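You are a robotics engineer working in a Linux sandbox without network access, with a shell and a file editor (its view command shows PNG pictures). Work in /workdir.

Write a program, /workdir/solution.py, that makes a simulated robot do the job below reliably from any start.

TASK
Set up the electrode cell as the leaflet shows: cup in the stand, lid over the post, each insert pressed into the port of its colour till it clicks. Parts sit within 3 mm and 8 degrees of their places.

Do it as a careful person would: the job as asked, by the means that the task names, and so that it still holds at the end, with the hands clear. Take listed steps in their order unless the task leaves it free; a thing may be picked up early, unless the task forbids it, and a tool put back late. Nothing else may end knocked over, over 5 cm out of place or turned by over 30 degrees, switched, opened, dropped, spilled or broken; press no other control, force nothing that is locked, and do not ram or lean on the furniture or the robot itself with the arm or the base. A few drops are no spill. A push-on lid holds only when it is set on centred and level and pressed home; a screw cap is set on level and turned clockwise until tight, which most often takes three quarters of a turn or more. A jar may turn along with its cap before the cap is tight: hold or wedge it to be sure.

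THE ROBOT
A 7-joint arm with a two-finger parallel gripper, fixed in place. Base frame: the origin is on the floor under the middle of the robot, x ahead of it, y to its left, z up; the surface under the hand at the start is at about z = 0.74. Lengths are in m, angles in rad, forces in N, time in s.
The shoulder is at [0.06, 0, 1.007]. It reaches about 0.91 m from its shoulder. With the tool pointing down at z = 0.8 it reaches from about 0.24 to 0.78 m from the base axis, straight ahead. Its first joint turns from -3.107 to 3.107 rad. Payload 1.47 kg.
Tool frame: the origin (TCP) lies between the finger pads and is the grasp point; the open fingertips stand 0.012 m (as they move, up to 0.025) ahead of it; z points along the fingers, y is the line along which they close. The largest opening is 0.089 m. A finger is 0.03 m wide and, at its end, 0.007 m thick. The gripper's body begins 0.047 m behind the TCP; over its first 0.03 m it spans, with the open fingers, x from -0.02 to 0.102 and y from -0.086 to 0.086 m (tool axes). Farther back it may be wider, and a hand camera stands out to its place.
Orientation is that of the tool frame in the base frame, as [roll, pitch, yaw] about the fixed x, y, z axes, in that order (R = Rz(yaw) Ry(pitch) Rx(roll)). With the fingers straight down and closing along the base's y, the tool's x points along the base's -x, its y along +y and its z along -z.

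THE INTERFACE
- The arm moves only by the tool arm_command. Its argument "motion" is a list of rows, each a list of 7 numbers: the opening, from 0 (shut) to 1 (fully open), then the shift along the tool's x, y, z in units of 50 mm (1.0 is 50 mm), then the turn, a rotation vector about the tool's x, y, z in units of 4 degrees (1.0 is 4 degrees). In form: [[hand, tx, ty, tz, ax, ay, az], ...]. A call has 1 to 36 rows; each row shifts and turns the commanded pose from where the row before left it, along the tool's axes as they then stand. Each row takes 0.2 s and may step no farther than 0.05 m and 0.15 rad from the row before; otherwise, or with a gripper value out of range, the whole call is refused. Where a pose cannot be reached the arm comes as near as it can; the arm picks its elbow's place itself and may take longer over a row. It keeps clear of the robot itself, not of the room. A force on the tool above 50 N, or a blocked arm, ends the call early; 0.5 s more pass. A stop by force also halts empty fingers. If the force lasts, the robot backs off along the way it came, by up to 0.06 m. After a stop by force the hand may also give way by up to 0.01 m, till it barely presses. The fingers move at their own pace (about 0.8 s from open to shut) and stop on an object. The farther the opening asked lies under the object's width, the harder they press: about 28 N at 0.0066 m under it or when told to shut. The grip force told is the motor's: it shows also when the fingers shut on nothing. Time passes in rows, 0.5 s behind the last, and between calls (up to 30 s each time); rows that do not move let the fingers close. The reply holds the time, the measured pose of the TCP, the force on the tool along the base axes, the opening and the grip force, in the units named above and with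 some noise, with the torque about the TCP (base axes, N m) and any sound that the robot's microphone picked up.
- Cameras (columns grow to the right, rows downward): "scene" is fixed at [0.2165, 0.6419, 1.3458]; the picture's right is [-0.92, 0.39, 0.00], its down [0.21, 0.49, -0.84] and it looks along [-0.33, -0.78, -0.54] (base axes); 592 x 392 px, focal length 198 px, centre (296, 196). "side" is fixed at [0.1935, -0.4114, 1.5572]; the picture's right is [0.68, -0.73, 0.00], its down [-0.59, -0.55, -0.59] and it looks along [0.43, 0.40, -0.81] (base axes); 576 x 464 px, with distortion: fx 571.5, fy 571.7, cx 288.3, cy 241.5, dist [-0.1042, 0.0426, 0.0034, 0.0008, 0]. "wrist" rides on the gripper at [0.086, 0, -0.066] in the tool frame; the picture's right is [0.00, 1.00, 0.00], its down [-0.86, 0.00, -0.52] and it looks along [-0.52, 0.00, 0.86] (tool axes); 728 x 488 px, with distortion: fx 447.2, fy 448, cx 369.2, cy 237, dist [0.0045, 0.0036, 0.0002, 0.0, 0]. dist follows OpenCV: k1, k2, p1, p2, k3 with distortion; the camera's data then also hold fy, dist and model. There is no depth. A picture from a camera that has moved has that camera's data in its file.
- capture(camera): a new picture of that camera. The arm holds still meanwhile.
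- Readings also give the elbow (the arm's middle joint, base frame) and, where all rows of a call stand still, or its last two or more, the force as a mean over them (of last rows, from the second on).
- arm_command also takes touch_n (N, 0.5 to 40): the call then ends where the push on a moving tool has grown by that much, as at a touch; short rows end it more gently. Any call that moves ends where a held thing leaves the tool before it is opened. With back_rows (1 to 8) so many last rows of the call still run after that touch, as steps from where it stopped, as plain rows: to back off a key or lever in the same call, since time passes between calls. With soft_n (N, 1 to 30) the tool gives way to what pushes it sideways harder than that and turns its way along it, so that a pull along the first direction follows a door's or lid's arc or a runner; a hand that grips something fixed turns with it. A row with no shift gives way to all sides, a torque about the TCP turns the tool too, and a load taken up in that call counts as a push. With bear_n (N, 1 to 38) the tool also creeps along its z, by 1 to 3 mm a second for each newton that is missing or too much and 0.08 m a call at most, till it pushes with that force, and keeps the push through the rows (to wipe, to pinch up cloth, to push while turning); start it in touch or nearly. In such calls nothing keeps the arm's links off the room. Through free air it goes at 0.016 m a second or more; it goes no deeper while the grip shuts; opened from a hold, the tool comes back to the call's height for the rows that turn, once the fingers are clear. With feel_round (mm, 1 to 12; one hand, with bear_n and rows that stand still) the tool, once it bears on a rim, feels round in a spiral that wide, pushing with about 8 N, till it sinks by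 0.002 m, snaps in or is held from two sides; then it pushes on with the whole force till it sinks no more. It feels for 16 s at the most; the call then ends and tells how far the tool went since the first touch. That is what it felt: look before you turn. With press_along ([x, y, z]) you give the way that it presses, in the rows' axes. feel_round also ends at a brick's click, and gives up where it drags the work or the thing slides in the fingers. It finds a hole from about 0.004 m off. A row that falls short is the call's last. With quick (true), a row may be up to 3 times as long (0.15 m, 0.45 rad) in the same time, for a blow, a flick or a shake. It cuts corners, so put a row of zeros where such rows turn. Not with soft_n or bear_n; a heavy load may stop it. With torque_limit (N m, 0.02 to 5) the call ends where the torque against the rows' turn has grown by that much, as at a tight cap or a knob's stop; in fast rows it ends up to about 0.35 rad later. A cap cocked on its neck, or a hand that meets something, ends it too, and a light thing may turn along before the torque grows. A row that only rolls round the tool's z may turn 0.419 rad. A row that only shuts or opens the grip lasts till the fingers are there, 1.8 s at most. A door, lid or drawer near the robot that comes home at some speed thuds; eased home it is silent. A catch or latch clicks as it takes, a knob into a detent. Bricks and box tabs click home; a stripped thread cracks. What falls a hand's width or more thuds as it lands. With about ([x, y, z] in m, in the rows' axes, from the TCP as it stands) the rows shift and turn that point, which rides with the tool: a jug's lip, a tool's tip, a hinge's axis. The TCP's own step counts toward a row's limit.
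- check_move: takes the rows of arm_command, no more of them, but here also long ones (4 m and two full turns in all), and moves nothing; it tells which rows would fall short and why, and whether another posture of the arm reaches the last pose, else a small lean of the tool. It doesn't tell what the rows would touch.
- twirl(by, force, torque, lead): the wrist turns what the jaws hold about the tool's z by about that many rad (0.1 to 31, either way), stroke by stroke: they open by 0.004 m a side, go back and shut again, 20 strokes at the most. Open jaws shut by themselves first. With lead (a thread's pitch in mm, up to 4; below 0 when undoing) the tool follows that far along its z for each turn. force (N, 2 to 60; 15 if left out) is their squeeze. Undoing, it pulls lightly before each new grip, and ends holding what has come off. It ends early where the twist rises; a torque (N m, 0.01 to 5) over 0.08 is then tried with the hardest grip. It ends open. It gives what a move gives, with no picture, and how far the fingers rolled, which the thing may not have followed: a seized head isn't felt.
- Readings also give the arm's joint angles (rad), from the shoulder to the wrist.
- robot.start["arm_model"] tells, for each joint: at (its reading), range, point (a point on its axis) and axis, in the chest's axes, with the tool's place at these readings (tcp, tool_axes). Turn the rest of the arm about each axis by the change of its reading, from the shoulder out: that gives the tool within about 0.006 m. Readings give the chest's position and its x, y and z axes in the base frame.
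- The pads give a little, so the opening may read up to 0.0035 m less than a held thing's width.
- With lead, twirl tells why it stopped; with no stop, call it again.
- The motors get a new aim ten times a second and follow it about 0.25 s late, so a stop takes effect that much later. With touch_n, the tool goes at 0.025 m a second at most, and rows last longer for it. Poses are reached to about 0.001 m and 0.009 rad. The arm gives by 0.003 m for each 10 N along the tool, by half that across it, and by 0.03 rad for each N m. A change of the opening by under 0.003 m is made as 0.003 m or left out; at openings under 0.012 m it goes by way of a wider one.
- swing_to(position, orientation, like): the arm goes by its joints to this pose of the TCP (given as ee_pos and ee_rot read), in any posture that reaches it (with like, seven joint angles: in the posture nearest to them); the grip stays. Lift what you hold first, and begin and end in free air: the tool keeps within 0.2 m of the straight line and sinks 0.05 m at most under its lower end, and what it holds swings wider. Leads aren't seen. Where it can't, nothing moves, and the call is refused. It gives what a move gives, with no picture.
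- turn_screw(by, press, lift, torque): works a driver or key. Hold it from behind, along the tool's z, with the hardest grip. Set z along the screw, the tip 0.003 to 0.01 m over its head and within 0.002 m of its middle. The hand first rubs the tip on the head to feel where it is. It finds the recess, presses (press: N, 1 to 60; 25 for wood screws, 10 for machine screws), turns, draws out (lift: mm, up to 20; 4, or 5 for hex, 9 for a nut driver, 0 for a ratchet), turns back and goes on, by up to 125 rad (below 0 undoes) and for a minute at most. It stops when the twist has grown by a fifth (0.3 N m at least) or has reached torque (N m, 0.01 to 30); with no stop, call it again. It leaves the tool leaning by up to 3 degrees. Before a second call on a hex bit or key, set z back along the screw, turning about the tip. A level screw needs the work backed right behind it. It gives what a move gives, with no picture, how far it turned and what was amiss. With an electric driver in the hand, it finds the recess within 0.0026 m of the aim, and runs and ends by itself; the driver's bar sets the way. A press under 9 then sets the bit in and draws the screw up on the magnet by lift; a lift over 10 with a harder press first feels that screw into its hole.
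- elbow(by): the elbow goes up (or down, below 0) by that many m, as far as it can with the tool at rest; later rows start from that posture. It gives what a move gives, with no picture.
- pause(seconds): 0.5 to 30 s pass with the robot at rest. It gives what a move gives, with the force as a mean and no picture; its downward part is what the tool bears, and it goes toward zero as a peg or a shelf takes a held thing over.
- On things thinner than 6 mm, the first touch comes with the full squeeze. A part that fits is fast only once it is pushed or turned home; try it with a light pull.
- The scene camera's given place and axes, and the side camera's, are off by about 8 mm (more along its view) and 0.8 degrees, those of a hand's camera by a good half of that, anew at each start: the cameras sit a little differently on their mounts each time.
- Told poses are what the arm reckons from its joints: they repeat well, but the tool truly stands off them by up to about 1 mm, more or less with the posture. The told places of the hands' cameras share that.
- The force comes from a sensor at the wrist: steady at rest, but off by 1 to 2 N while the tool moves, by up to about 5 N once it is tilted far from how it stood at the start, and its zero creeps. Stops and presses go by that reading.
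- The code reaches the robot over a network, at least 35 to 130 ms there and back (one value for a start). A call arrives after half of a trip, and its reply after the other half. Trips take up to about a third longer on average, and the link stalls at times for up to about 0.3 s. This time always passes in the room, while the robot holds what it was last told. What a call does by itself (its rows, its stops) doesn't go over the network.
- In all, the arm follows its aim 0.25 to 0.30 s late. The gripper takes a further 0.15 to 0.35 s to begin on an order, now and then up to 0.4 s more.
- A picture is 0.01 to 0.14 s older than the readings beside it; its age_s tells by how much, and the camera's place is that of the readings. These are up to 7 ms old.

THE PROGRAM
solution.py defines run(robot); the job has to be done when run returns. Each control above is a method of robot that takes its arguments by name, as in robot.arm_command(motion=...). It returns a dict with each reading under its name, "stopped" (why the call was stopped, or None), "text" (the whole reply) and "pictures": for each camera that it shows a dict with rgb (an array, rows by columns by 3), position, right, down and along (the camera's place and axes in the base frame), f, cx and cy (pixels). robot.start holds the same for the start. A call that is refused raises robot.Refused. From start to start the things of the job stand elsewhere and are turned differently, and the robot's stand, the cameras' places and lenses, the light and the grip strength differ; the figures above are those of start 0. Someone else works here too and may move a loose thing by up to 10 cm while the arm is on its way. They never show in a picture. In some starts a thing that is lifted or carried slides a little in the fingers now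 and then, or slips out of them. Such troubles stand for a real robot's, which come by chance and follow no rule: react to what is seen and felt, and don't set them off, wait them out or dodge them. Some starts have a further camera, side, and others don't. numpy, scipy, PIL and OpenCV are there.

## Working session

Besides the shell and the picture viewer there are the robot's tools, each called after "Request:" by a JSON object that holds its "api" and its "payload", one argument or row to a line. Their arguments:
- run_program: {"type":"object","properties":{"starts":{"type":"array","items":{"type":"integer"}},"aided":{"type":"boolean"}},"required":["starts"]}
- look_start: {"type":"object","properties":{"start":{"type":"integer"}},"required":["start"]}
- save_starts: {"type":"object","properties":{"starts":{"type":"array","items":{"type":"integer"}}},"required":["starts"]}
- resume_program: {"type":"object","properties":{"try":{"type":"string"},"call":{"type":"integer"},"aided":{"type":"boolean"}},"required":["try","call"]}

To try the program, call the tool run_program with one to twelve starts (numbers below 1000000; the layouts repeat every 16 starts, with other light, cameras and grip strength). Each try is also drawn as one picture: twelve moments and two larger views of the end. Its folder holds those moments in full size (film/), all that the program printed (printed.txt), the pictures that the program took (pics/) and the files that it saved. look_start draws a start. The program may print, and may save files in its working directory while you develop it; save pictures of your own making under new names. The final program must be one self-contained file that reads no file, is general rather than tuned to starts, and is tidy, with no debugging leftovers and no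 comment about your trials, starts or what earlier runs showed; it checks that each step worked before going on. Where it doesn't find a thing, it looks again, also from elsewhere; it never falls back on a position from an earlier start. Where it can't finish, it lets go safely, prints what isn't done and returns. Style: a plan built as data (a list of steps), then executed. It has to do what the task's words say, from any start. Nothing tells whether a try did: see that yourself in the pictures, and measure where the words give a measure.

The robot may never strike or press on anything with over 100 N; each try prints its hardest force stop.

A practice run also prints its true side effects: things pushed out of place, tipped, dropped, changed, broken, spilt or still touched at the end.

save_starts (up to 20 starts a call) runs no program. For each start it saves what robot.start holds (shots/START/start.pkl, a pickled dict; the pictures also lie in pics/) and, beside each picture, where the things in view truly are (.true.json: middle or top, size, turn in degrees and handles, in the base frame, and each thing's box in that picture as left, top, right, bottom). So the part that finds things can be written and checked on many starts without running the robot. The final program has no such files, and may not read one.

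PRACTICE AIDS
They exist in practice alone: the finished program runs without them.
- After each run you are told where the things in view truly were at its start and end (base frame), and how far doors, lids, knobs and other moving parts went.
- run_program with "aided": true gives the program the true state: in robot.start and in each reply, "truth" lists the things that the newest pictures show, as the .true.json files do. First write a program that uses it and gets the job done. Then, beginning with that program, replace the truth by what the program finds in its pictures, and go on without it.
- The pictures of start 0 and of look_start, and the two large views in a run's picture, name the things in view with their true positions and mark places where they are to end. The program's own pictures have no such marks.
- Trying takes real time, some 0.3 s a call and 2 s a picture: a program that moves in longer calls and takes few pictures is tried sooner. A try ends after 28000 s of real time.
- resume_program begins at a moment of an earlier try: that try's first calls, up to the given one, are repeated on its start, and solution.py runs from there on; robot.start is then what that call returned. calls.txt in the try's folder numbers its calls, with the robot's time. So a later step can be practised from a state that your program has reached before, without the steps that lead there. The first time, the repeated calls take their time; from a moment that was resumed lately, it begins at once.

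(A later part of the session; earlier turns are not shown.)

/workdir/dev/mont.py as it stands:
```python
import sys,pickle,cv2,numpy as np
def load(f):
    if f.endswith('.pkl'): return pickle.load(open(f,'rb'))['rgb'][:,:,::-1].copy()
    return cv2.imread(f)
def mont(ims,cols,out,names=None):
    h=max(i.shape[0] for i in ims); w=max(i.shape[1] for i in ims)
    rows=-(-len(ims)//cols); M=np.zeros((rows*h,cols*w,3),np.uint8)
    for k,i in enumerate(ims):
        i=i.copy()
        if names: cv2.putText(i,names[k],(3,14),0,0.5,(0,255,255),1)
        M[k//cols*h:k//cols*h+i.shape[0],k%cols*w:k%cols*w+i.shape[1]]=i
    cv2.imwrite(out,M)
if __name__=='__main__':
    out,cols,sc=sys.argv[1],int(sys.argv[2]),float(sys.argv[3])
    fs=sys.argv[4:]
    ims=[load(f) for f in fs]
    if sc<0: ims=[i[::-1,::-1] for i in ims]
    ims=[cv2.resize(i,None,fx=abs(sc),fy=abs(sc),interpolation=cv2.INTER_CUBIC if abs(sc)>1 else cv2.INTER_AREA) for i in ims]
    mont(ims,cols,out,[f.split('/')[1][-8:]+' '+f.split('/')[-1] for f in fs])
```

View /workdir/dev/a.png

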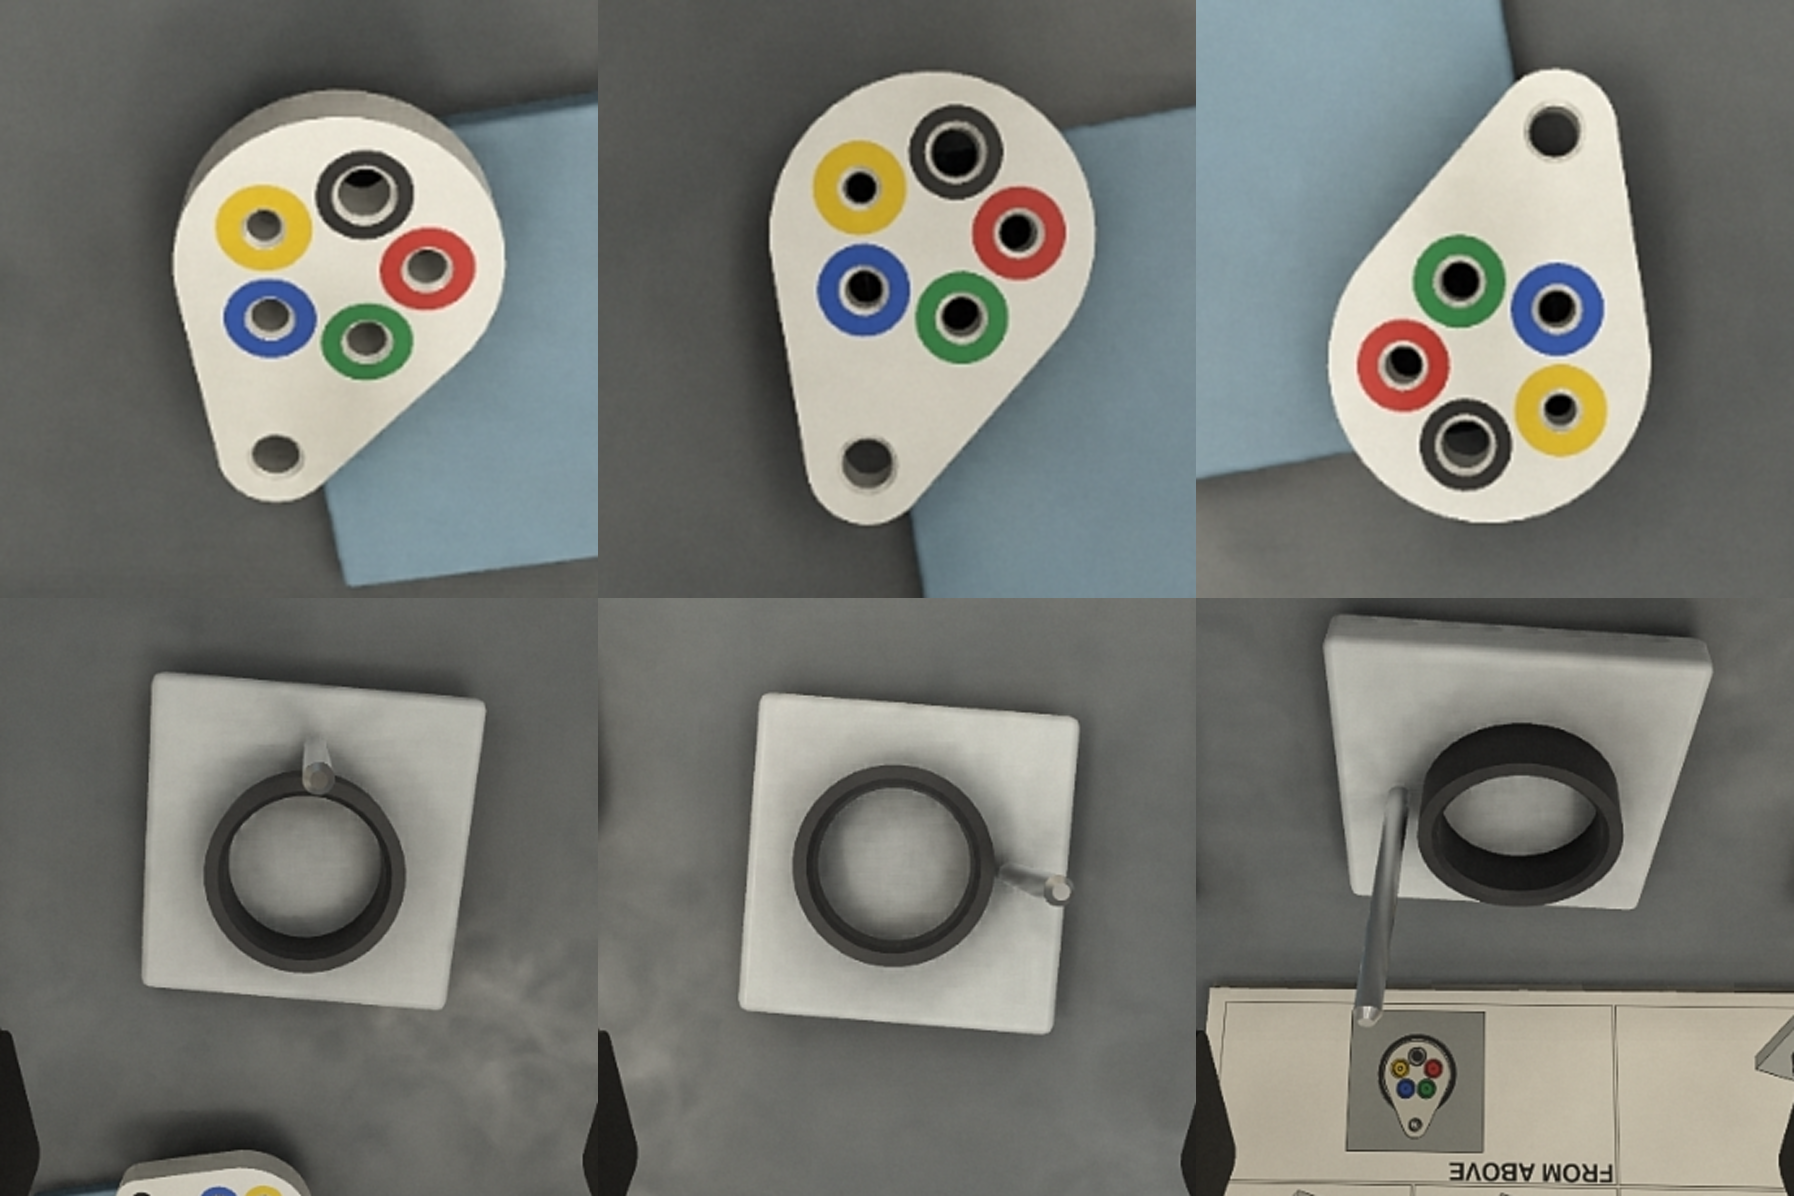

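View /workdir/dev/b.png

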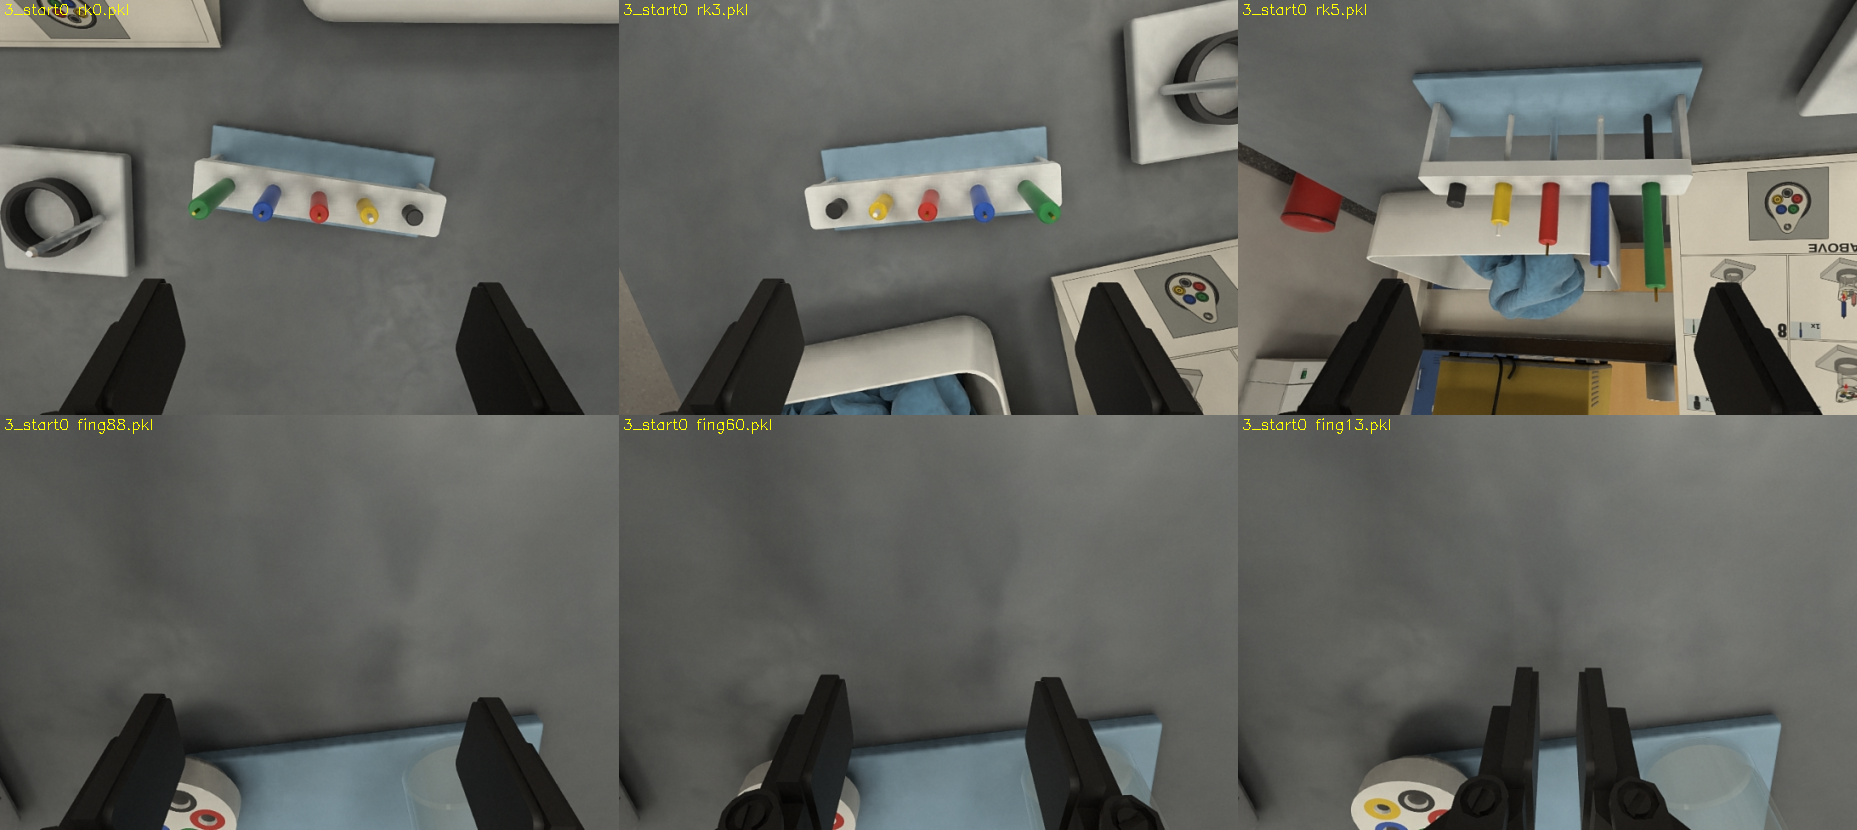

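```bash
cd /workdir; cat > dev/vis0.py <<'EOF'
import numpy as np, cv2, pickle
from scipy.spatial.transform import Rotation as Rot
from scipy.optimize import least_squares
from scipy.ndimage import map_coordinates
def rv(v): return cv2.Rodrigues(np.asarray(v,float))[0]
class View:
    def __init__(s,d):
        s.rgb=d['rgb']; s.img=cv2.GaussianBlur(d['rgb'].astype(np.float32),(0,0),0.6)
        s.pos=np.array(d['position']); A=np.column_stack([d['right'],d['down'],d['along']]); u,_,vt=np.linalg.svd(A); s.ax=u@vt
        s.f=np.array([d['f'],d.get('fy',d['f'])]); s.c=np.array([d['cx'],d['cy']]); s.k=np.array(d.get('dist',np.zeros(5))); s.d=d
    def cam(s,m): return s.pos+s.ax@m[:3], s.ax@rv(m[3:6])
    def project(s,P,m):
        p,A=s.cam(m); q=(P-p)@A; x=q[:,0]/q[:,2]; y=q[:,1]/q[:,2]; r2=x*x+y*y; k1,k2,p1,p2,k3=s.k
        g=1+r2*(k1+r2*(k2+r2*k3))
        out=np.column_stack([x*g+2*p1*x*y+p2*(r2+2*x*x),y*g+p1*(r2+2*y*y)+2*p2*x*y])*s.f*(1+(m[6] if len(m)>6 else 0))+s.c
        return out-0.5
    def ray(s,uv,m):
        p,A=s.cam(m); K=np.array([[s.f[0],0,s.c[0]-.5],[0,s.f[1],s.c[1]-.5],[0,0,1]])
        n=cv2.undistortPoints(np.array(uv,float).reshape(-1,1,2),K,s.k).reshape(-1,2)
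        return p,np.column_stack([n,np.ones(len(n))])@A.T
def edges(v,uv,n,reach,sign):
    t=np.arange(-reach-1,reach+1.01,0.5)
    X=uv[:,None,:]+t[None,:,None]*n[:,None,:]
    prof=cv2.remap(v.img,X[...,0].astype(np.float32),X[...,1].astype(np.float32),cv2.INTER_CUBIC,borderMode=cv2.BORDER_REPLICATE)
    g=(prof[:,2:]-prof[:,:-2]); t=t[1:-1]
    G=np.linalg.norm(g,axis=2)*np.where(sign[:,None]*g.sum(2)>=0,1,0)
    i=np.argmax(G[:,1:-1]*np.exp(-0.5*(t[1:-1]/(1.2*reach))**2),1)+1; k=np.arange(len(i))
    a,b,c=G[k,i-1],G[k,i],G[k,i+1]
    ok=(b>=a)&(b>=c)&(b>4)
    d=t[i]+0.25*(a-c)/np.minimum(a-2*b+c,-1e-6)
    return np.where(ok,d,0),ok
def circ(c,r,n=40,a0=0,a1=2*np.pi):
    a=a0+(np.arange(n)+.5)/n*(a1-a0); N=np.column_stack([np.cos(a),np.sin(a),0*a])
    return np.array(c)+r*N,N
def fit(views,model,x0,reaches,prior=None,draw=None):
    """model(x,view)->(mount,P,N,sign,ok)"""
    x=np.array(x0,float)
    for reach in reaches:
        obs=[]
        for v in views:
            m,P,N,sg,use=model(x,v); uv=v.project(P,m)
            T=np.cross(N[0],N[1]) if isinstance(N,tuple) else None
            tn=v.project(P+1e-4*T,m)-uv; n=np.column_stack([tn[:,1],-tn[:,0]]); n/=np.linalg.norm(n,axis=1)[:,None]+1e-12
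            n*=np.sign(((v.project(P+1e-4*N[0],m)-uv)*n).sum(1))[:,None]
            d,ok=edges(v,uv,n,reach,sg); ok&=use&(uv>3).all(1)&(uv<[724,484]).all(1)
            obs.append((uv+d[:,None]*n,n,ok))
        def res(x):
            out=[]
            for v,(q,n,ok) in zip(views,obs):
                m,P=model(x,v)[:2]; out.append(((v.project(P,m)-q)*n).sum(1)[ok])
            if prior: out.append(prior(x))
            return np.concatenate(out)
        s=least_squares(res,x,loss='cauchy',f_scale=max(0.4,reach/5),x_scale=1e-3); x=s.x
    r=res(x); print('n',len(r),'med',np.median(abs(r)).round(3),'in',(abs(r)<0.7).mean().round(3))
    if draw:
        ims=[]
        for v,(q,n,ok) in zip(views,obs):
            m,P,_,_,use=model(x,v); uv=v.project(P,m); S=4
            lo=np.maximum(uv[use].min(0).astype(int)-10,0); hi=uv[use].max(0).astype(int)+10
            im=cv2.resize(v.rgb[lo[1]:hi[1],lo[0]:hi[0],::-1],None,fx=S,fy=S,interpolation=cv2.INTER_CUBIC)
            for p in ((uv[use]-lo+.5)*S-.5): cv2.circle(im,tuple(np.round(p).astype(int)),1,(255,0,255),-1)
            ims.append(im)
        draw.extend(ims)
    return x
EOF
cat > dev/g_lid.py <<'EOF'
import sys; sys.path.insert(0,'dev')
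from vis0 import *; from mont import mont
V=[View(pickle.load(open(f'runs/003_start0/lid{i}.pkl','rb'))) for i in range(8)]
Z=np.array([0,0,1.])
def lidpts(g):
    Ps,Ns,S=[],[],[]
    for i in range(5):
        P,N=circ([g[2*i],g[2*i+1],0],g[10]); Ps.append(P);Ns.append(N);S.append(np.ones(40))
    for i in range(5):
        P,N=circ([g[2*i],g[2*i+1],0],g[15+i],20); Ps.append(P);Ns.append(N);S.append(-np.ones(20))
    P,N=circ([0,0,0],g[11],60,np.radians(155),np.radians(385)); Ps.append(P);Ns.append(N);S.append(-np.ones(60))
    P,N=circ([0,g[12],0],g[13],20,np.radians(28),np.radians(152)); Ps.append(P);Ns.append(N);S.append(-np.ones(20))
    return np.vstack(Ps),np.vstack(Ns),np.concatenate(S)
ang=np.radians([270,342,198,54,126])
g0=np.concatenate([np.column_stack([np.cos(ang),np.sin(ang)]).ravel()*0.016,[0.0082,0.029,0.045,0.009,0],[.0058,.0038,.0045,.0045,.0045]])
def model(x,v):
    R=Rot.from_euler('z',-105,degrees=True).as_matrix()@rv(x[10:13]); P,N,S=lidpts(x[13:]); 
    return x[:7],P@R.T+x[7:10],(N@R.T,np.tile(R[:,2],(len(P),1))),S,np.ones(len(P),bool)
# init from colour blobs
def blobs(v):
    hsv=cv2.cvtColor(v.rgb,cv2.COLOR_RGB2HSV); out=[]
    for lo,hi in [(18,32),(172,6),(105,120),(55,80)]:
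        h=hsv[...,0]; m=((h>=lo)&(h<=hi) if lo<hi else (h>=lo)|(h<=hi))&(hsv[...,1]>120)
        m[:150]=0;m[330:]=0;m[:,:290]=0;m[:,450:]=0
        n,l,st,c=cv2.connectedComponentsWithStats(m.astype(np.uint8)); out.append(c[1+np.argmax(st[1:,4])])
    return np.array(out)
B=[blobs(v) for v in V]
x0=np.concatenate([np.zeros(7),[0.586,0.131,0.767],np.zeros(3),g0])
def r0(y):
    R=Rot.from_euler('z',-105,degrees=True).as_matrix()@rv(y[9:12]); P=np.column_stack([g0[2:10].reshape(4,2),np.zeros(4)])@R.T+y[6:9]
    return np.concatenate([(v.project(P,y[:6])-b).ravel() for v,b in zip(V,B)])
s=least_squares(r0,np.r_[np.zeros(6),x0[7:13]]); print(s.x.round(4),np.abs(s.fun).mean())
x0[:6]=s.x[:6];x0[7:13]=s.x[6:]
for fw in (1e5,0):
    D=[None]
    x=fit(V,model,x0,[4,3,2,2],prior=lambda x:np.array([x[6]*fw]),draw=D)
    print('mount',(x[:3]*1000).round(2),np.degrees(x[3:6]).round(2),x[6].round(4)); print('pose',x[7:10].round(4),np.degrees(x[10:13]).round(2))
    g=x[13:]*1000; p=g[:10].reshape(5,2); print(np.hypot(*p.T).round(2),np.degrees(np.arctan2(p[:,1],p[:,0])).round(1),g[10:].round(2))
    if fw: np.save('dev/m0.npy',x[:7]); mont(D[1:],4,'dev/a.png')
# per view free
m=np.load('dev/m0.npy')
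for v in V:
    y=fit([v],lambda y,v:model(np.r_[m,y,x[13:]],v),x[7:13],[2,2]); print(((y[:3]-x[7:10])*1000).round(2),np.degrees(y[3:]).round(2))
EOF
time python3 dev/g_lid.py
```

```text
Traceback (most recent call last):
  File "/workdir/dev/g_lid.py", line 27, in <module>
    B=[blobs(v) for v in V]
       ~~~~~^^^
  File "/workdir/dev/g_lid.py", line 25, in blobs
    n,l,st,c=cv2.connectedComponentsWithStats(m.astype(np.uint8)); out.append(c[1+np.argmax(st[1:,4])])
                                                                                  ~~~~~~~~~^^^^^^^^^^
ValueError: attempt to get argmax of an empty sequence

real	0m1.004s
user	0m0.738s
sys	0m0.207s
```

```bash
cd /workdir; sed -i 's/hsv\[...,1\]>120/hsv[...,1]>90/; s/(105,120),(55,80)/(106,125),(50,85)/' dev/g_lid.py; time python3 dev/g_lid.py
```

```text
Traceback (most recent call last):
  File "/workdir/dev/g_lid.py", line 27, in <module>
    B=[blobs(v) for v in V]
       ~~~~~^^^
  File "/workdir/dev/g_lid.py", line 25, in blobs
    n,l,st,c=cv2.connectedComponentsWithStats(m.astype(np.uint8)); out.append(c[1+np.argmax(st[1:,4])])
                                                                                  ~~~~~~~~~^^^^^^^^^^
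ValueError: attempt to get argmax of an empty sequence

real	0m0.582s
user	0m0.684s
sys	0m0.087s
```

```bash
cd /workdir; python3 dev/mont.py dev/a.png 4 0.5 runs/003_start0/lid?.pkl
```

```text
(no output)
```

View /workdir/dev/a.png

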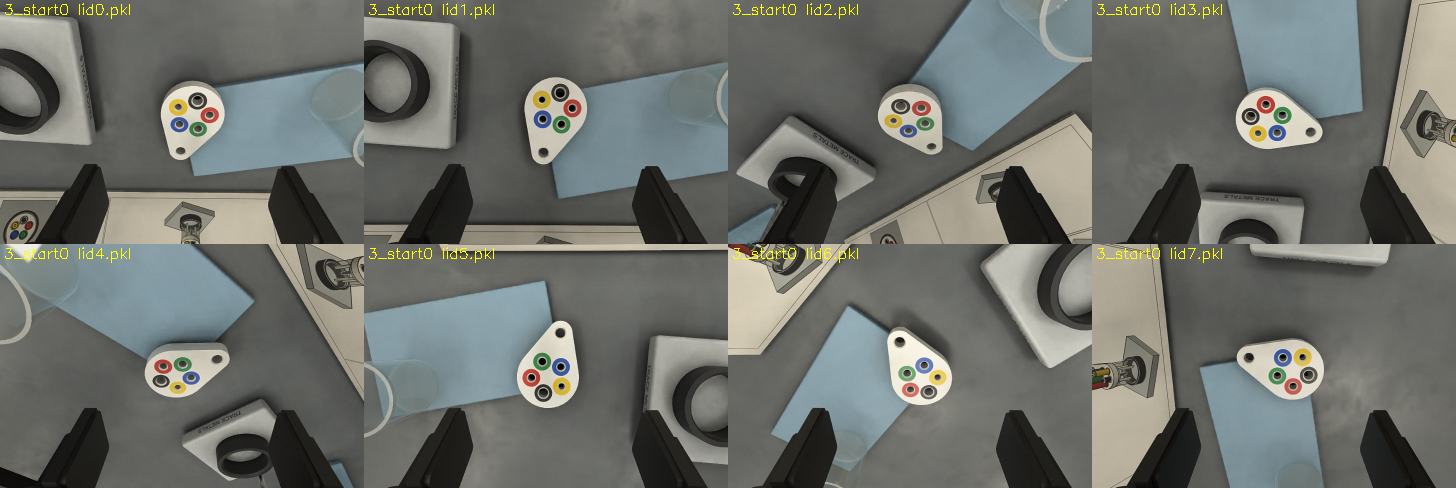

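```bash
cd /workdir; python3 - <<'EOF'
import re
s=open('dev/g_lid.py').read()
s=s.replace("hsv[...,1]>90","hsv[...,1]>55").replace("(106,125)","(108,125)")
open('dev/g_lid.py','w').write(s)
EOF
time python3 dev/g_lid.py
```

```text
[-1.400e-03 -5.000e-04 -1.530e-02  8.800e-03 -1.030e-02  1.370e-02
  5.854e-01  1.321e-01  7.663e-01 -5.000e-04  2.500e-03 -2.690e-02] 0.24240655857377558
n 2843 med 0.169 in 0.969
mount [ 0.24 -0.58 20.01] [ 0.49 -1.06  0.55] -0.0
pose [0.5874 0.1314 0.7647] [-0.12  0.03 -1.41]
[13.49 13.47 13.46 13.48 13.46] [ -89.9  -18.2 -162.    53.9  126. ] [ 7.22000000e+00  2.52100000e+01  3.73800000e+01  9.56000000e+00
 -1.56299774e+06  4.83000000e+00  3.59000000e+00  3.97000000e+00
  3.97000000e+00  4.15000000e+00]
n 2855 med 0.169 in 0.974
mount [ 0.14 -0.41 23.19] [ 0.55 -1.04  0.49] -0.0136
pose [0.5874 0.1314 0.7647] [-0.15  0.06 -1.34]
[13.44 13.42 13.42 13.41 13.4 ] [ -90.   -18.2 -161.9   53.9  126. ] [7.190000e+00 2.511000e+01 3.726000e+01 9.480000e+00 8.449049e+04
 4.810000e+00 3.570000e+00 3.960000e+00 3.950000e+00 4.140000e+00]
n 368 med 0.089 in 0.992
[-0.23  0.24  0.65] [-0.33  0.14 -1.36]
n 372 med 0.066 in 1.0
[ 0.02 -0.13  0.69] [-0.29 -0.71 -1.37]
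n 365 med 0.092 in 0.978
[-0.39  0.4   0.58] [-0.15  0.34 -1.37]
n 370 med 0.064 in 1.0
[-0.01  0.53  0.93] [-0.18  0.17 -1.41]
n 372 med 0.088 in 0.97
[0.35 0.4  0.71] [ 0.23  0.01 -1.31]
n 367 med 0.069 in 1.0
[ 0.02 -0.06  0.87] [-0.21  0.19 -1.39]
n 371 med 0.075 in 0.987
[ 0.31 -0.27  1.02] [ 0.03 -0.18 -1.41]
n 372 med 0.07 in 1.0
[ 0.02 -0.25  0.63] [ 0.01 -0.32 -1.38]
real	0m7.048s
user	0m11.565s
sys	0m0.127s
```

```bash
cd /workdir; python3 - <<'EOF'
s=open('dev/g_lid.py').read()
s=s.replace("*0.016,[0.0082,0.029,0.045,0.009,0],[.0058,.0038,.0045,.0045,.0045]","*0.0155,[0.0083,0.029,0.043,0.011,0],[.0055,.0041,.0045,.0045,.0047]")
s=s.replace("np.array([x[6]*fw])","np.array([x[6]*fw,(x[24]-0.029)*1e6,x[27]*1e3])")
s=s.replace("x0[:6]=s.x[:6]","V+=[View(pickle.load(open(f'shots/0/start.pkl','rb'))['pictures']['wrist'])]+[View(pickle.load(open(f'runs/002_start0/{n}.pkl','rb'))) for n in ('lid_a','stand_a','cup_a')]\nx0[:6]=s.x[:6]")
open('dev/g_lid.py','w').write(s)
EOF
time python3 dev/g_lid.py
```

```text
[-1.200e-03 -5.000e-04 -8.200e-03  9.000e-03 -1.130e-02  1.410e-02
  5.858e-01  1.320e-01  7.659e-01 -7.000e-04  2.600e-03 -2.740e-02] 0.23594172289432302
n 4272 med 0.168 in 0.957
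mount [-1.38 -1.15 -8.62] [ 0.31 -0.61 -0.53] 0.0
pose [0.5857 0.1317 0.7663] [-0.13 -0.02 -0.25]
[15.48 15.48 15.49 15.51 15.5 ] [ -90.   -18.  -162.1   54.   126. ] [ 8.3  29.   43.03 10.95  0.    5.58  4.16  4.59  4.58  4.78]
n 4262 med 0.164 in 0.962
mount [ -1.48  -1.12 -10.16] [ 0.32 -0.58 -0.53] 0.0068
pose [0.5857 0.1317 0.7663] [-0.18 -0.01 -0.24]
[15.47 15.48 15.5  15.53 15.53] [ -90.   -18.  -162.1   54.1  126. ] [ 8.3  29.   43.05 10.97  0.    5.59  4.18  4.59  4.58  4.79]
n 364 med 0.073 in 0.995
[ 0.3   0.34 -0.22] [-0.08  0.09 -0.2 ]
n 369 med 0.072 in 1.0
[ 0.18 -0.21 -0.4 ] [ 0.09 -0.07 -0.26]
n 372 med 0.083 in 0.978
[ 0.07  0.07 -0.16] [-0.13 -0.03 -0.23]
n 369 med 0.068 in 1.0
[-0.05  0.11 -0.01] [ 0.02  0.08 -0.23]
n 369 med 0.095 in 0.978
[-0.09 -0.04  0.05] [-0.08 -0.02 -0.18]
n 369 med 0.072 in 1.0
[-0.04  0.   -0.14] [ 0.09 -0.16 -0.29]
n 367 med 0.094 in 0.986
[-0.02 -0.03  0.23] [-0.04 -0.09 -0.24]
n 366 med 0.077 in 0.997
[-0.02 -0.07 -0.28] [ 0.03 -0.16 -0.28]
n 361 med 0.094 in 0.975
[-0.23  0.    0.16] [-0.17  0.11 -0.2 ]
n 359 med 0.097 in 0.981
[ 0.1  -0.03 -0.22] [-0.17  0.01 -0.22]
n 361 med 0.097 in 0.95
[ 0.12 -0.    0.04] [-0.01 -0.01 -0.32]
n 357 med 0.098 in 0.958
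[ 0.21 -0.15 -0.14] [-0.12  0.02 -0.25]
real	0m9.590s
user	0m15.908s
sys	0m0.080s
```

```bash
cd /workdir; cat > dev/g_st.py <<'EOF'
import sys; sys.path.insert(0,'dev')
from vis0 import *; from mont import mont
m=np.load('dev/m0.npy')
V=[View(pickle.load(open(f'runs/003_start0/st{i}.pkl','rb'))) for i in range(7)]
Z=np.array([0,0,1.])
def sil(c,r,z0,z1,cam,n=12):
    d=(cam-c)[:2]; L=np.linalg.norm(d); u=np.r_[d/L,0]; w=np.cross(Z,u); ca=min(r/L,.99); sa=np.sqrt(1-ca*ca)
    P=[];N=[]
    for s in (1,-1):
        nn=ca*u+s*sa*w
        for z in np.linspace(z0,z1,n): P.append([c[0]+r*nn[0],c[1]+r*nn[1],z]); N.append(nn)
    P=np.array(P);N=np.array(N); return P,N,np.cross(Z,N)
def model(x,v):
    cx,cy,yaw,zt,Ro,Ri,zb,Rb,pd,pr,h,Rit=x; cam=v.cam(m)[0]; c=np.array([cx,cy,0]); out=[]
    u=(cam-c)[:2]
    P,N=circ([cx,cy,zt],Ro,60); out.append((P,N,np.tile(Z,(60,1)),np.ones(60),((cam-P)*N).sum(1)<0))
    P,N=circ([cx,cy,zb],Ro,60); out.append((P,N,np.tile(Z,(60,1)),np.ones(60),((cam-P)*N).sum(1)>0.01))
    P,N=circ([cx,cy,zt],Ri,60); t=(zb-cam[2])/(zt-cam[2]); Q=cam+(P-cam)*t
    out.append((P,N,np.tile(Z,(60,1)),-np.ones(60),np.hypot(*(Q-c)[:,:2].T)<Rb-0.002))
    P,N=circ([cx,cy,zb],Rb,60); t=(zt-cam[2])/(zb-cam[2]); Q=cam+(P-cam)*t
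    out.append((P,N,np.tile(Z,(60,1)),-np.ones(60),(np.hypot(*(Q-c)[:,:2].T)<Ri-0.002)&(((cam-P)*N).sum(1)<0)))
    P,N=circ([cx,cy,zt],Rit,60); out.append((P,N,np.tile(Z,(60,1)),np.ones(60),((cam-P)*N).sum(1)<-0.03))
    pc=c+pd*np.array([-np.sin(yaw),np.cos(yaw),0]); P,N,T=sil(pc,pr,0.77,0.845,cam,25); out.append((P,N,T,np.zeros(50),np.ones(50,bool)&(np.linalg.norm((cam-pc)[:2])>0.04)))
    for k in range(4):
        a=yaw+k*np.pi/2; n=np.array([np.cos(a),np.sin(a),0]); t=np.cross(Z,n)
        P=c+h*n+np.linspace(-.05,.05,20)[:,None]*t+Z*(zb-0.001); out.append((P,np.tile(n,(20,1)),np.tile(Z,(20,1)),-np.ones(20),(cam-P)@n<0))
    P,N,T,S,U=[np.concatenate(a) for a in zip(*out)]
    return m,P,(N,T),S,U
D=[None]
x=fit(V,model,[0.562,-0.027,np.radians(176),0.774,0.034,0.029,0.756,0.029,0.043,0.004,0.06,0.029],[6,4,3,2,2],draw=D)
print(dict(zip('cx,cy,yaw,zt,Ro,Ri,zb,Rb,pd,pr,h,Rit'.split(','),(x*1000).round(2))),np.degrees(x[2]))
mont([cv2.resize(d,None,fx=.62,fy=.62,interpolation=cv2.INTER_AREA) for d in (D[2],D[6],D[7])],3,'dev/a.png')
# cup
V=[View(pickle.load(open(f'runs/003_start0/cup{i}.pkl','rb'))) for i in range(3)]+[View(pickle.load(open(f'runs/002_start0/cup_{i}.pkl','rb'))) for i in 'ab']
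def model(x,v):
    R=rv([x[5],x[6],0]); P,N=circ([0,0,0],x[3],60); P2,N2=circ([0,0,0],x[4],60)
    return m,np.vstack([P,P2])@R.T+x[:3],(np.vstack([N,N2])@R.T,np.tile(R[:,2],(120,1))),np.r_[-np.ones(60),np.ones(60)],np.ones(120,bool)
D=[None]
x=fit(V,model,[0.573,0.269,0.818,0.0275,0.025,0,0],[4,3,2,2],draw=D); print((x*1000).round(2))
mont(D[1:4],3,'dev/b.png')
EOF
time python3 dev/g_st.py
```

```text
n 1040 med 0.41 in 0.69
{'cx': np.float64(562.65), 'cy': np.float64(-26.97), 'yaw': np.float64(3075.28), 'zt': np.float64(775.34), 'Ro': np.float64(34.69), 'Ri': np.float64(28.18), 'zb': np.float64(759.79), 'Rb': np.float64(25.75), 'pd': np.float64(37.96), 'pr': np.float64(3.82), 'h': np.float64(59.66), 'Rit': np.float64(30.95)} 176.20038770186417
n 524 med 0.223 in 0.882
[573.22 268.59 817.4   27.64  24.89   1.15   2.02]
real	0m3.610s
user	0m6.522s
sys	0m0.088s
```

View /workdir/dev/a.png

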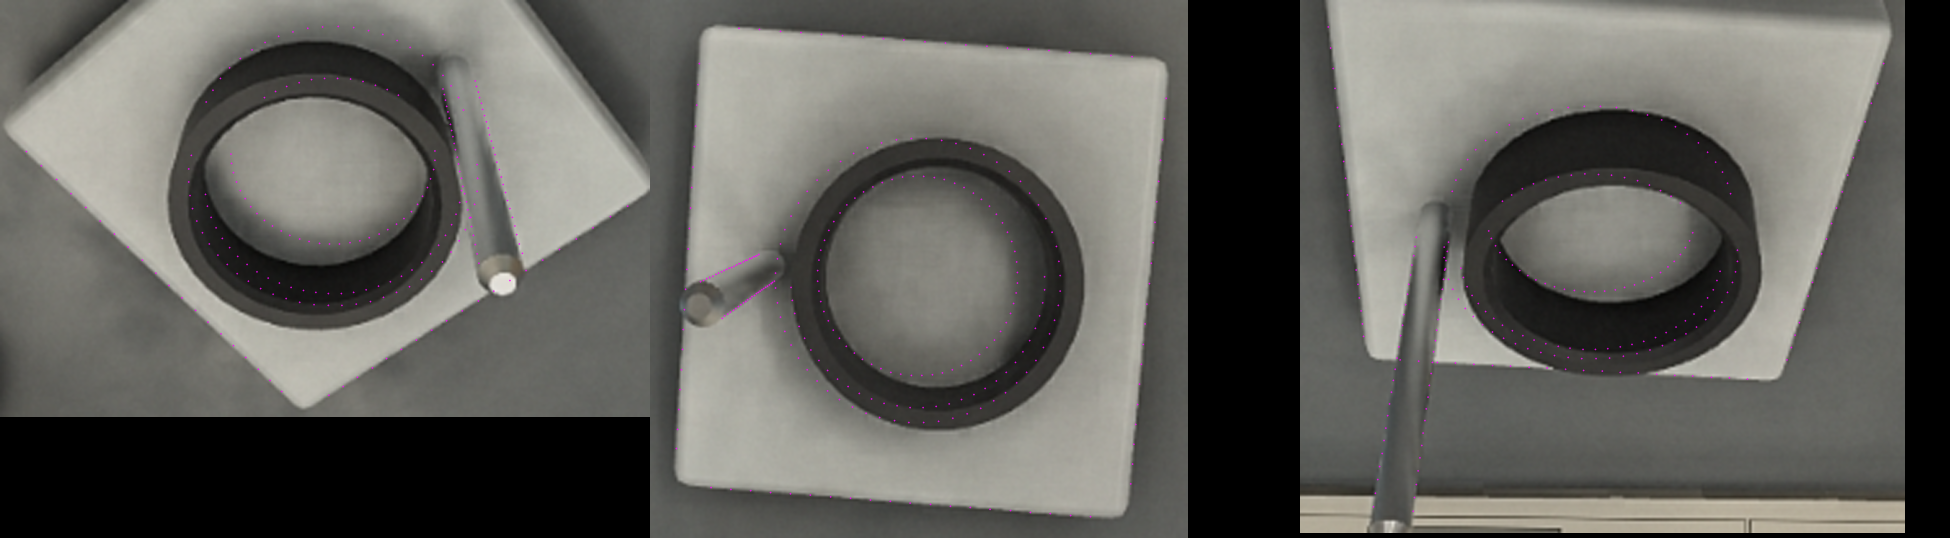

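```bash
cd /workdir; python3 - <<'EOF'
s=open('dev/g_st.py').read()
s=s.replace("[0.562,-0.027,np.radians(176),0.774,0.034,0.029,0.756,0.029,0.043,0.004,0.06,0.029],[6,4,3,2,2]","[0.5625,-0.027,np.radians(176),0.778,0.034,0.029,0.754,0.0285,0.043,0.004,0.06,0.029],[8,6,4,3,2,2]").replace("(255,0,255)","(255,0,255)")
s=s[:s.index('# cup')]
open('dev/g_st2.py','w').write(s)
EOF
sed -i 's/astype(int)),1,(255,0,255)/astype(int)),2,(255,0,255)/' dev/vis0.py; python3 dev/g_st2.py
```

```text
n 1005 med 0.422 in 0.665
{'cx': np.float64(562.81), 'cy': np.float64(-24.66), 'yaw': np.float64(3075.81), 'zt': np.float64(781.73), 'Ro': np.float64(32.51), 'Ri': np.float64(31.31), 'zb': np.float64(759.61), 'Rb': np.float64(26.57), 'pd': np.float64(40.22), 'pr': np.float64(3.77), 'h': np.float64(59.73), 'Rit': np.float64(32.58)} 176.2307979702846
```

View /workdir/dev/a.png

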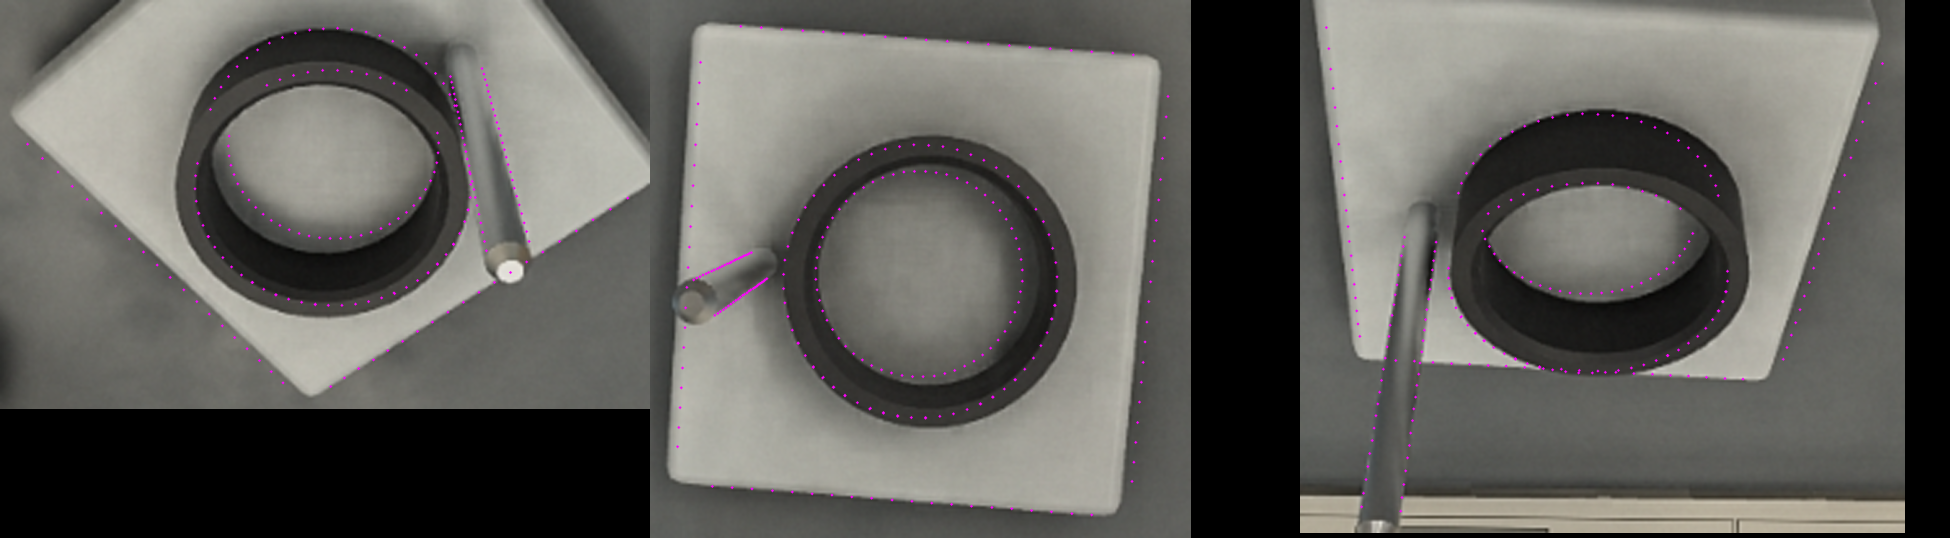

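```bash
cd /workdir; python3 - <<'EOF'
s=open('dev/g_st2.py').read()
s=s.replace("pr,h,Rit=x","pr,h,Rit,off=x").replace("P=c+h*n+","P=c+off*np.array([-np.sin(yaw),np.cos(yaw),0])+h*n+")
s=s.replace("[0.5625,-0.027,np.radians(176),0.778,0.034,0.029,0.754,0.0285,0.043,0.004,0.06,0.029],[8,6,4,3,2,2]","[0.563,-0.022,np.radians(176),0.778,0.034,0.029,0.758,0.0285,0.043,0.004,0.06,0.029,0.005],[6,4,3,2,2]").replace("h,Rit'","h,Rit,off'")
open('dev/g_st2.py','w').write(s)
EOF
python3 dev/g_st2.py
cat > dev/g_rk.py <<'EOF'
import sys; sys.path.insert(0,'dev')
from vis0 import *; from mont import mont
m=np.load('dev/m0.npy')
V=[View(pickle.load(open(f'runs/003_start0/rk{i}.pkl','rb'))) for i in range(6)]+[View(pickle.load(open(f'runs/002_start0/electrode_{i}.pkl','rb'))) for i in 'ab']
Z=np.array([0,0,1.])
def sil(c,r,z0,z1,cam,n=12):
    d=(cam-c)[:2]; L=np.linalg.norm(d); u=np.r_[d/L,0]; w=np.cross(Z,u); ca=min(r/L,.99); sa=np.sqrt(1-ca*ca)
    P=[];N=[]
    for s in (1,-1):
        nn=ca*u+s*sa*w
        for z in np.linspace(z0,z1,n): P.append([c[0]+r*nn[0],c[1]+r*nn[1],z]); N.append(nn)
    P=np.array(P);N=np.array(N); return P,N,np.cross(Z,N)
def model(x,v):
    cx,cy,yaw,zt,pitch,r,hw,hl=x[:8]; H=x[8:13]; cam=v.cam(m)[0]; out=[]; e=np.array([np.cos(yaw),np.sin(yaw),0]); c0=np.array([cx,cy,0])
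    for i in range(5):
        c=c0+e*(2-i)*pitch
        P,N,T=sil(c,r,zt+.002,zt+H[i]-.002,cam); out.append((P,N,T,np.zeros(24),np.ones(24,bool)))
        P,N=circ(c+Z*zt,r,24); out.append((P,N,np.tile(Z,(24,1)),np.ones(24),((cam-P)*N).sum(1)>0.01))
        P,N=circ(c+Z*(zt+H[i]),r,24); out.append((P,N,np.tile(Z,(24,1)),np.zeros(24),((cam-P)*N).sum(1)<-0.01))
    for k in range(4):
        a=yaw+k*np.pi/2; n=np.array([np.cos(a),np.sin(a),0]); t=np.cross(Z,n); h,l=(hl,hw) if k%2==0 else (hw,hl)
        P=c0+h*n+np.linspace(-.8,.8,20)[:,None]*(0.015 if k%2==0 else 0.1)*t+Z*zt; out.append((P,np.tile(n,(20,1)),np.tile(Z,(20,1)),-np.ones(20),(cam-P)@n<0))
    P,N,T,S,U=[np.concatenate(a) for a in zip(*out)]
    return m,P,(N,T),S,U
D=[None]
x=fit(V,model,[0.593,-0.269,np.radians(-98),0.816,0.036,0.0065,0.017,0.1,0.016,0.03,0.044,0.058,0.072],[5,4,3,2,2],draw=D)
print((x*1000).round(2),np.degrees(x[2]))
mont([cv2.resize(d,None,fx=.6,fy=.6,interpolation=cv2.INTER_AREA) for d in (D[6],D[7])],2,'dev/b.png')
EOF
python3 dev/g_rk.py
```

```text
n 1426 med 0.253 in 0.854
{'cx': np.float64(562.98), 'cy': np.float64(-22.11), 'yaw': np.float64(3075.26), 'zt': np.float64(781.13), 'Ro': np.float64(34.9), 'Ri': np.float64(28.84), 'zb': np.float64(760.66), 'Rb': np.float64(28.4), 'pd': np.float64(42.77), 'pr': np.float64(3.78), 'h': np.float64(59.38), 'Rit': np.float64(30.25), 'off': np.float64(4.92)} 176.19916277570158
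n 1887 med 0.422 in 0.745
[  593.09  -268.35 -1707.06   814.78    35.98     6.34    17.07    98.22
    15.53    29.56    43.44    57.53    71.34] -97.80712560021686
```

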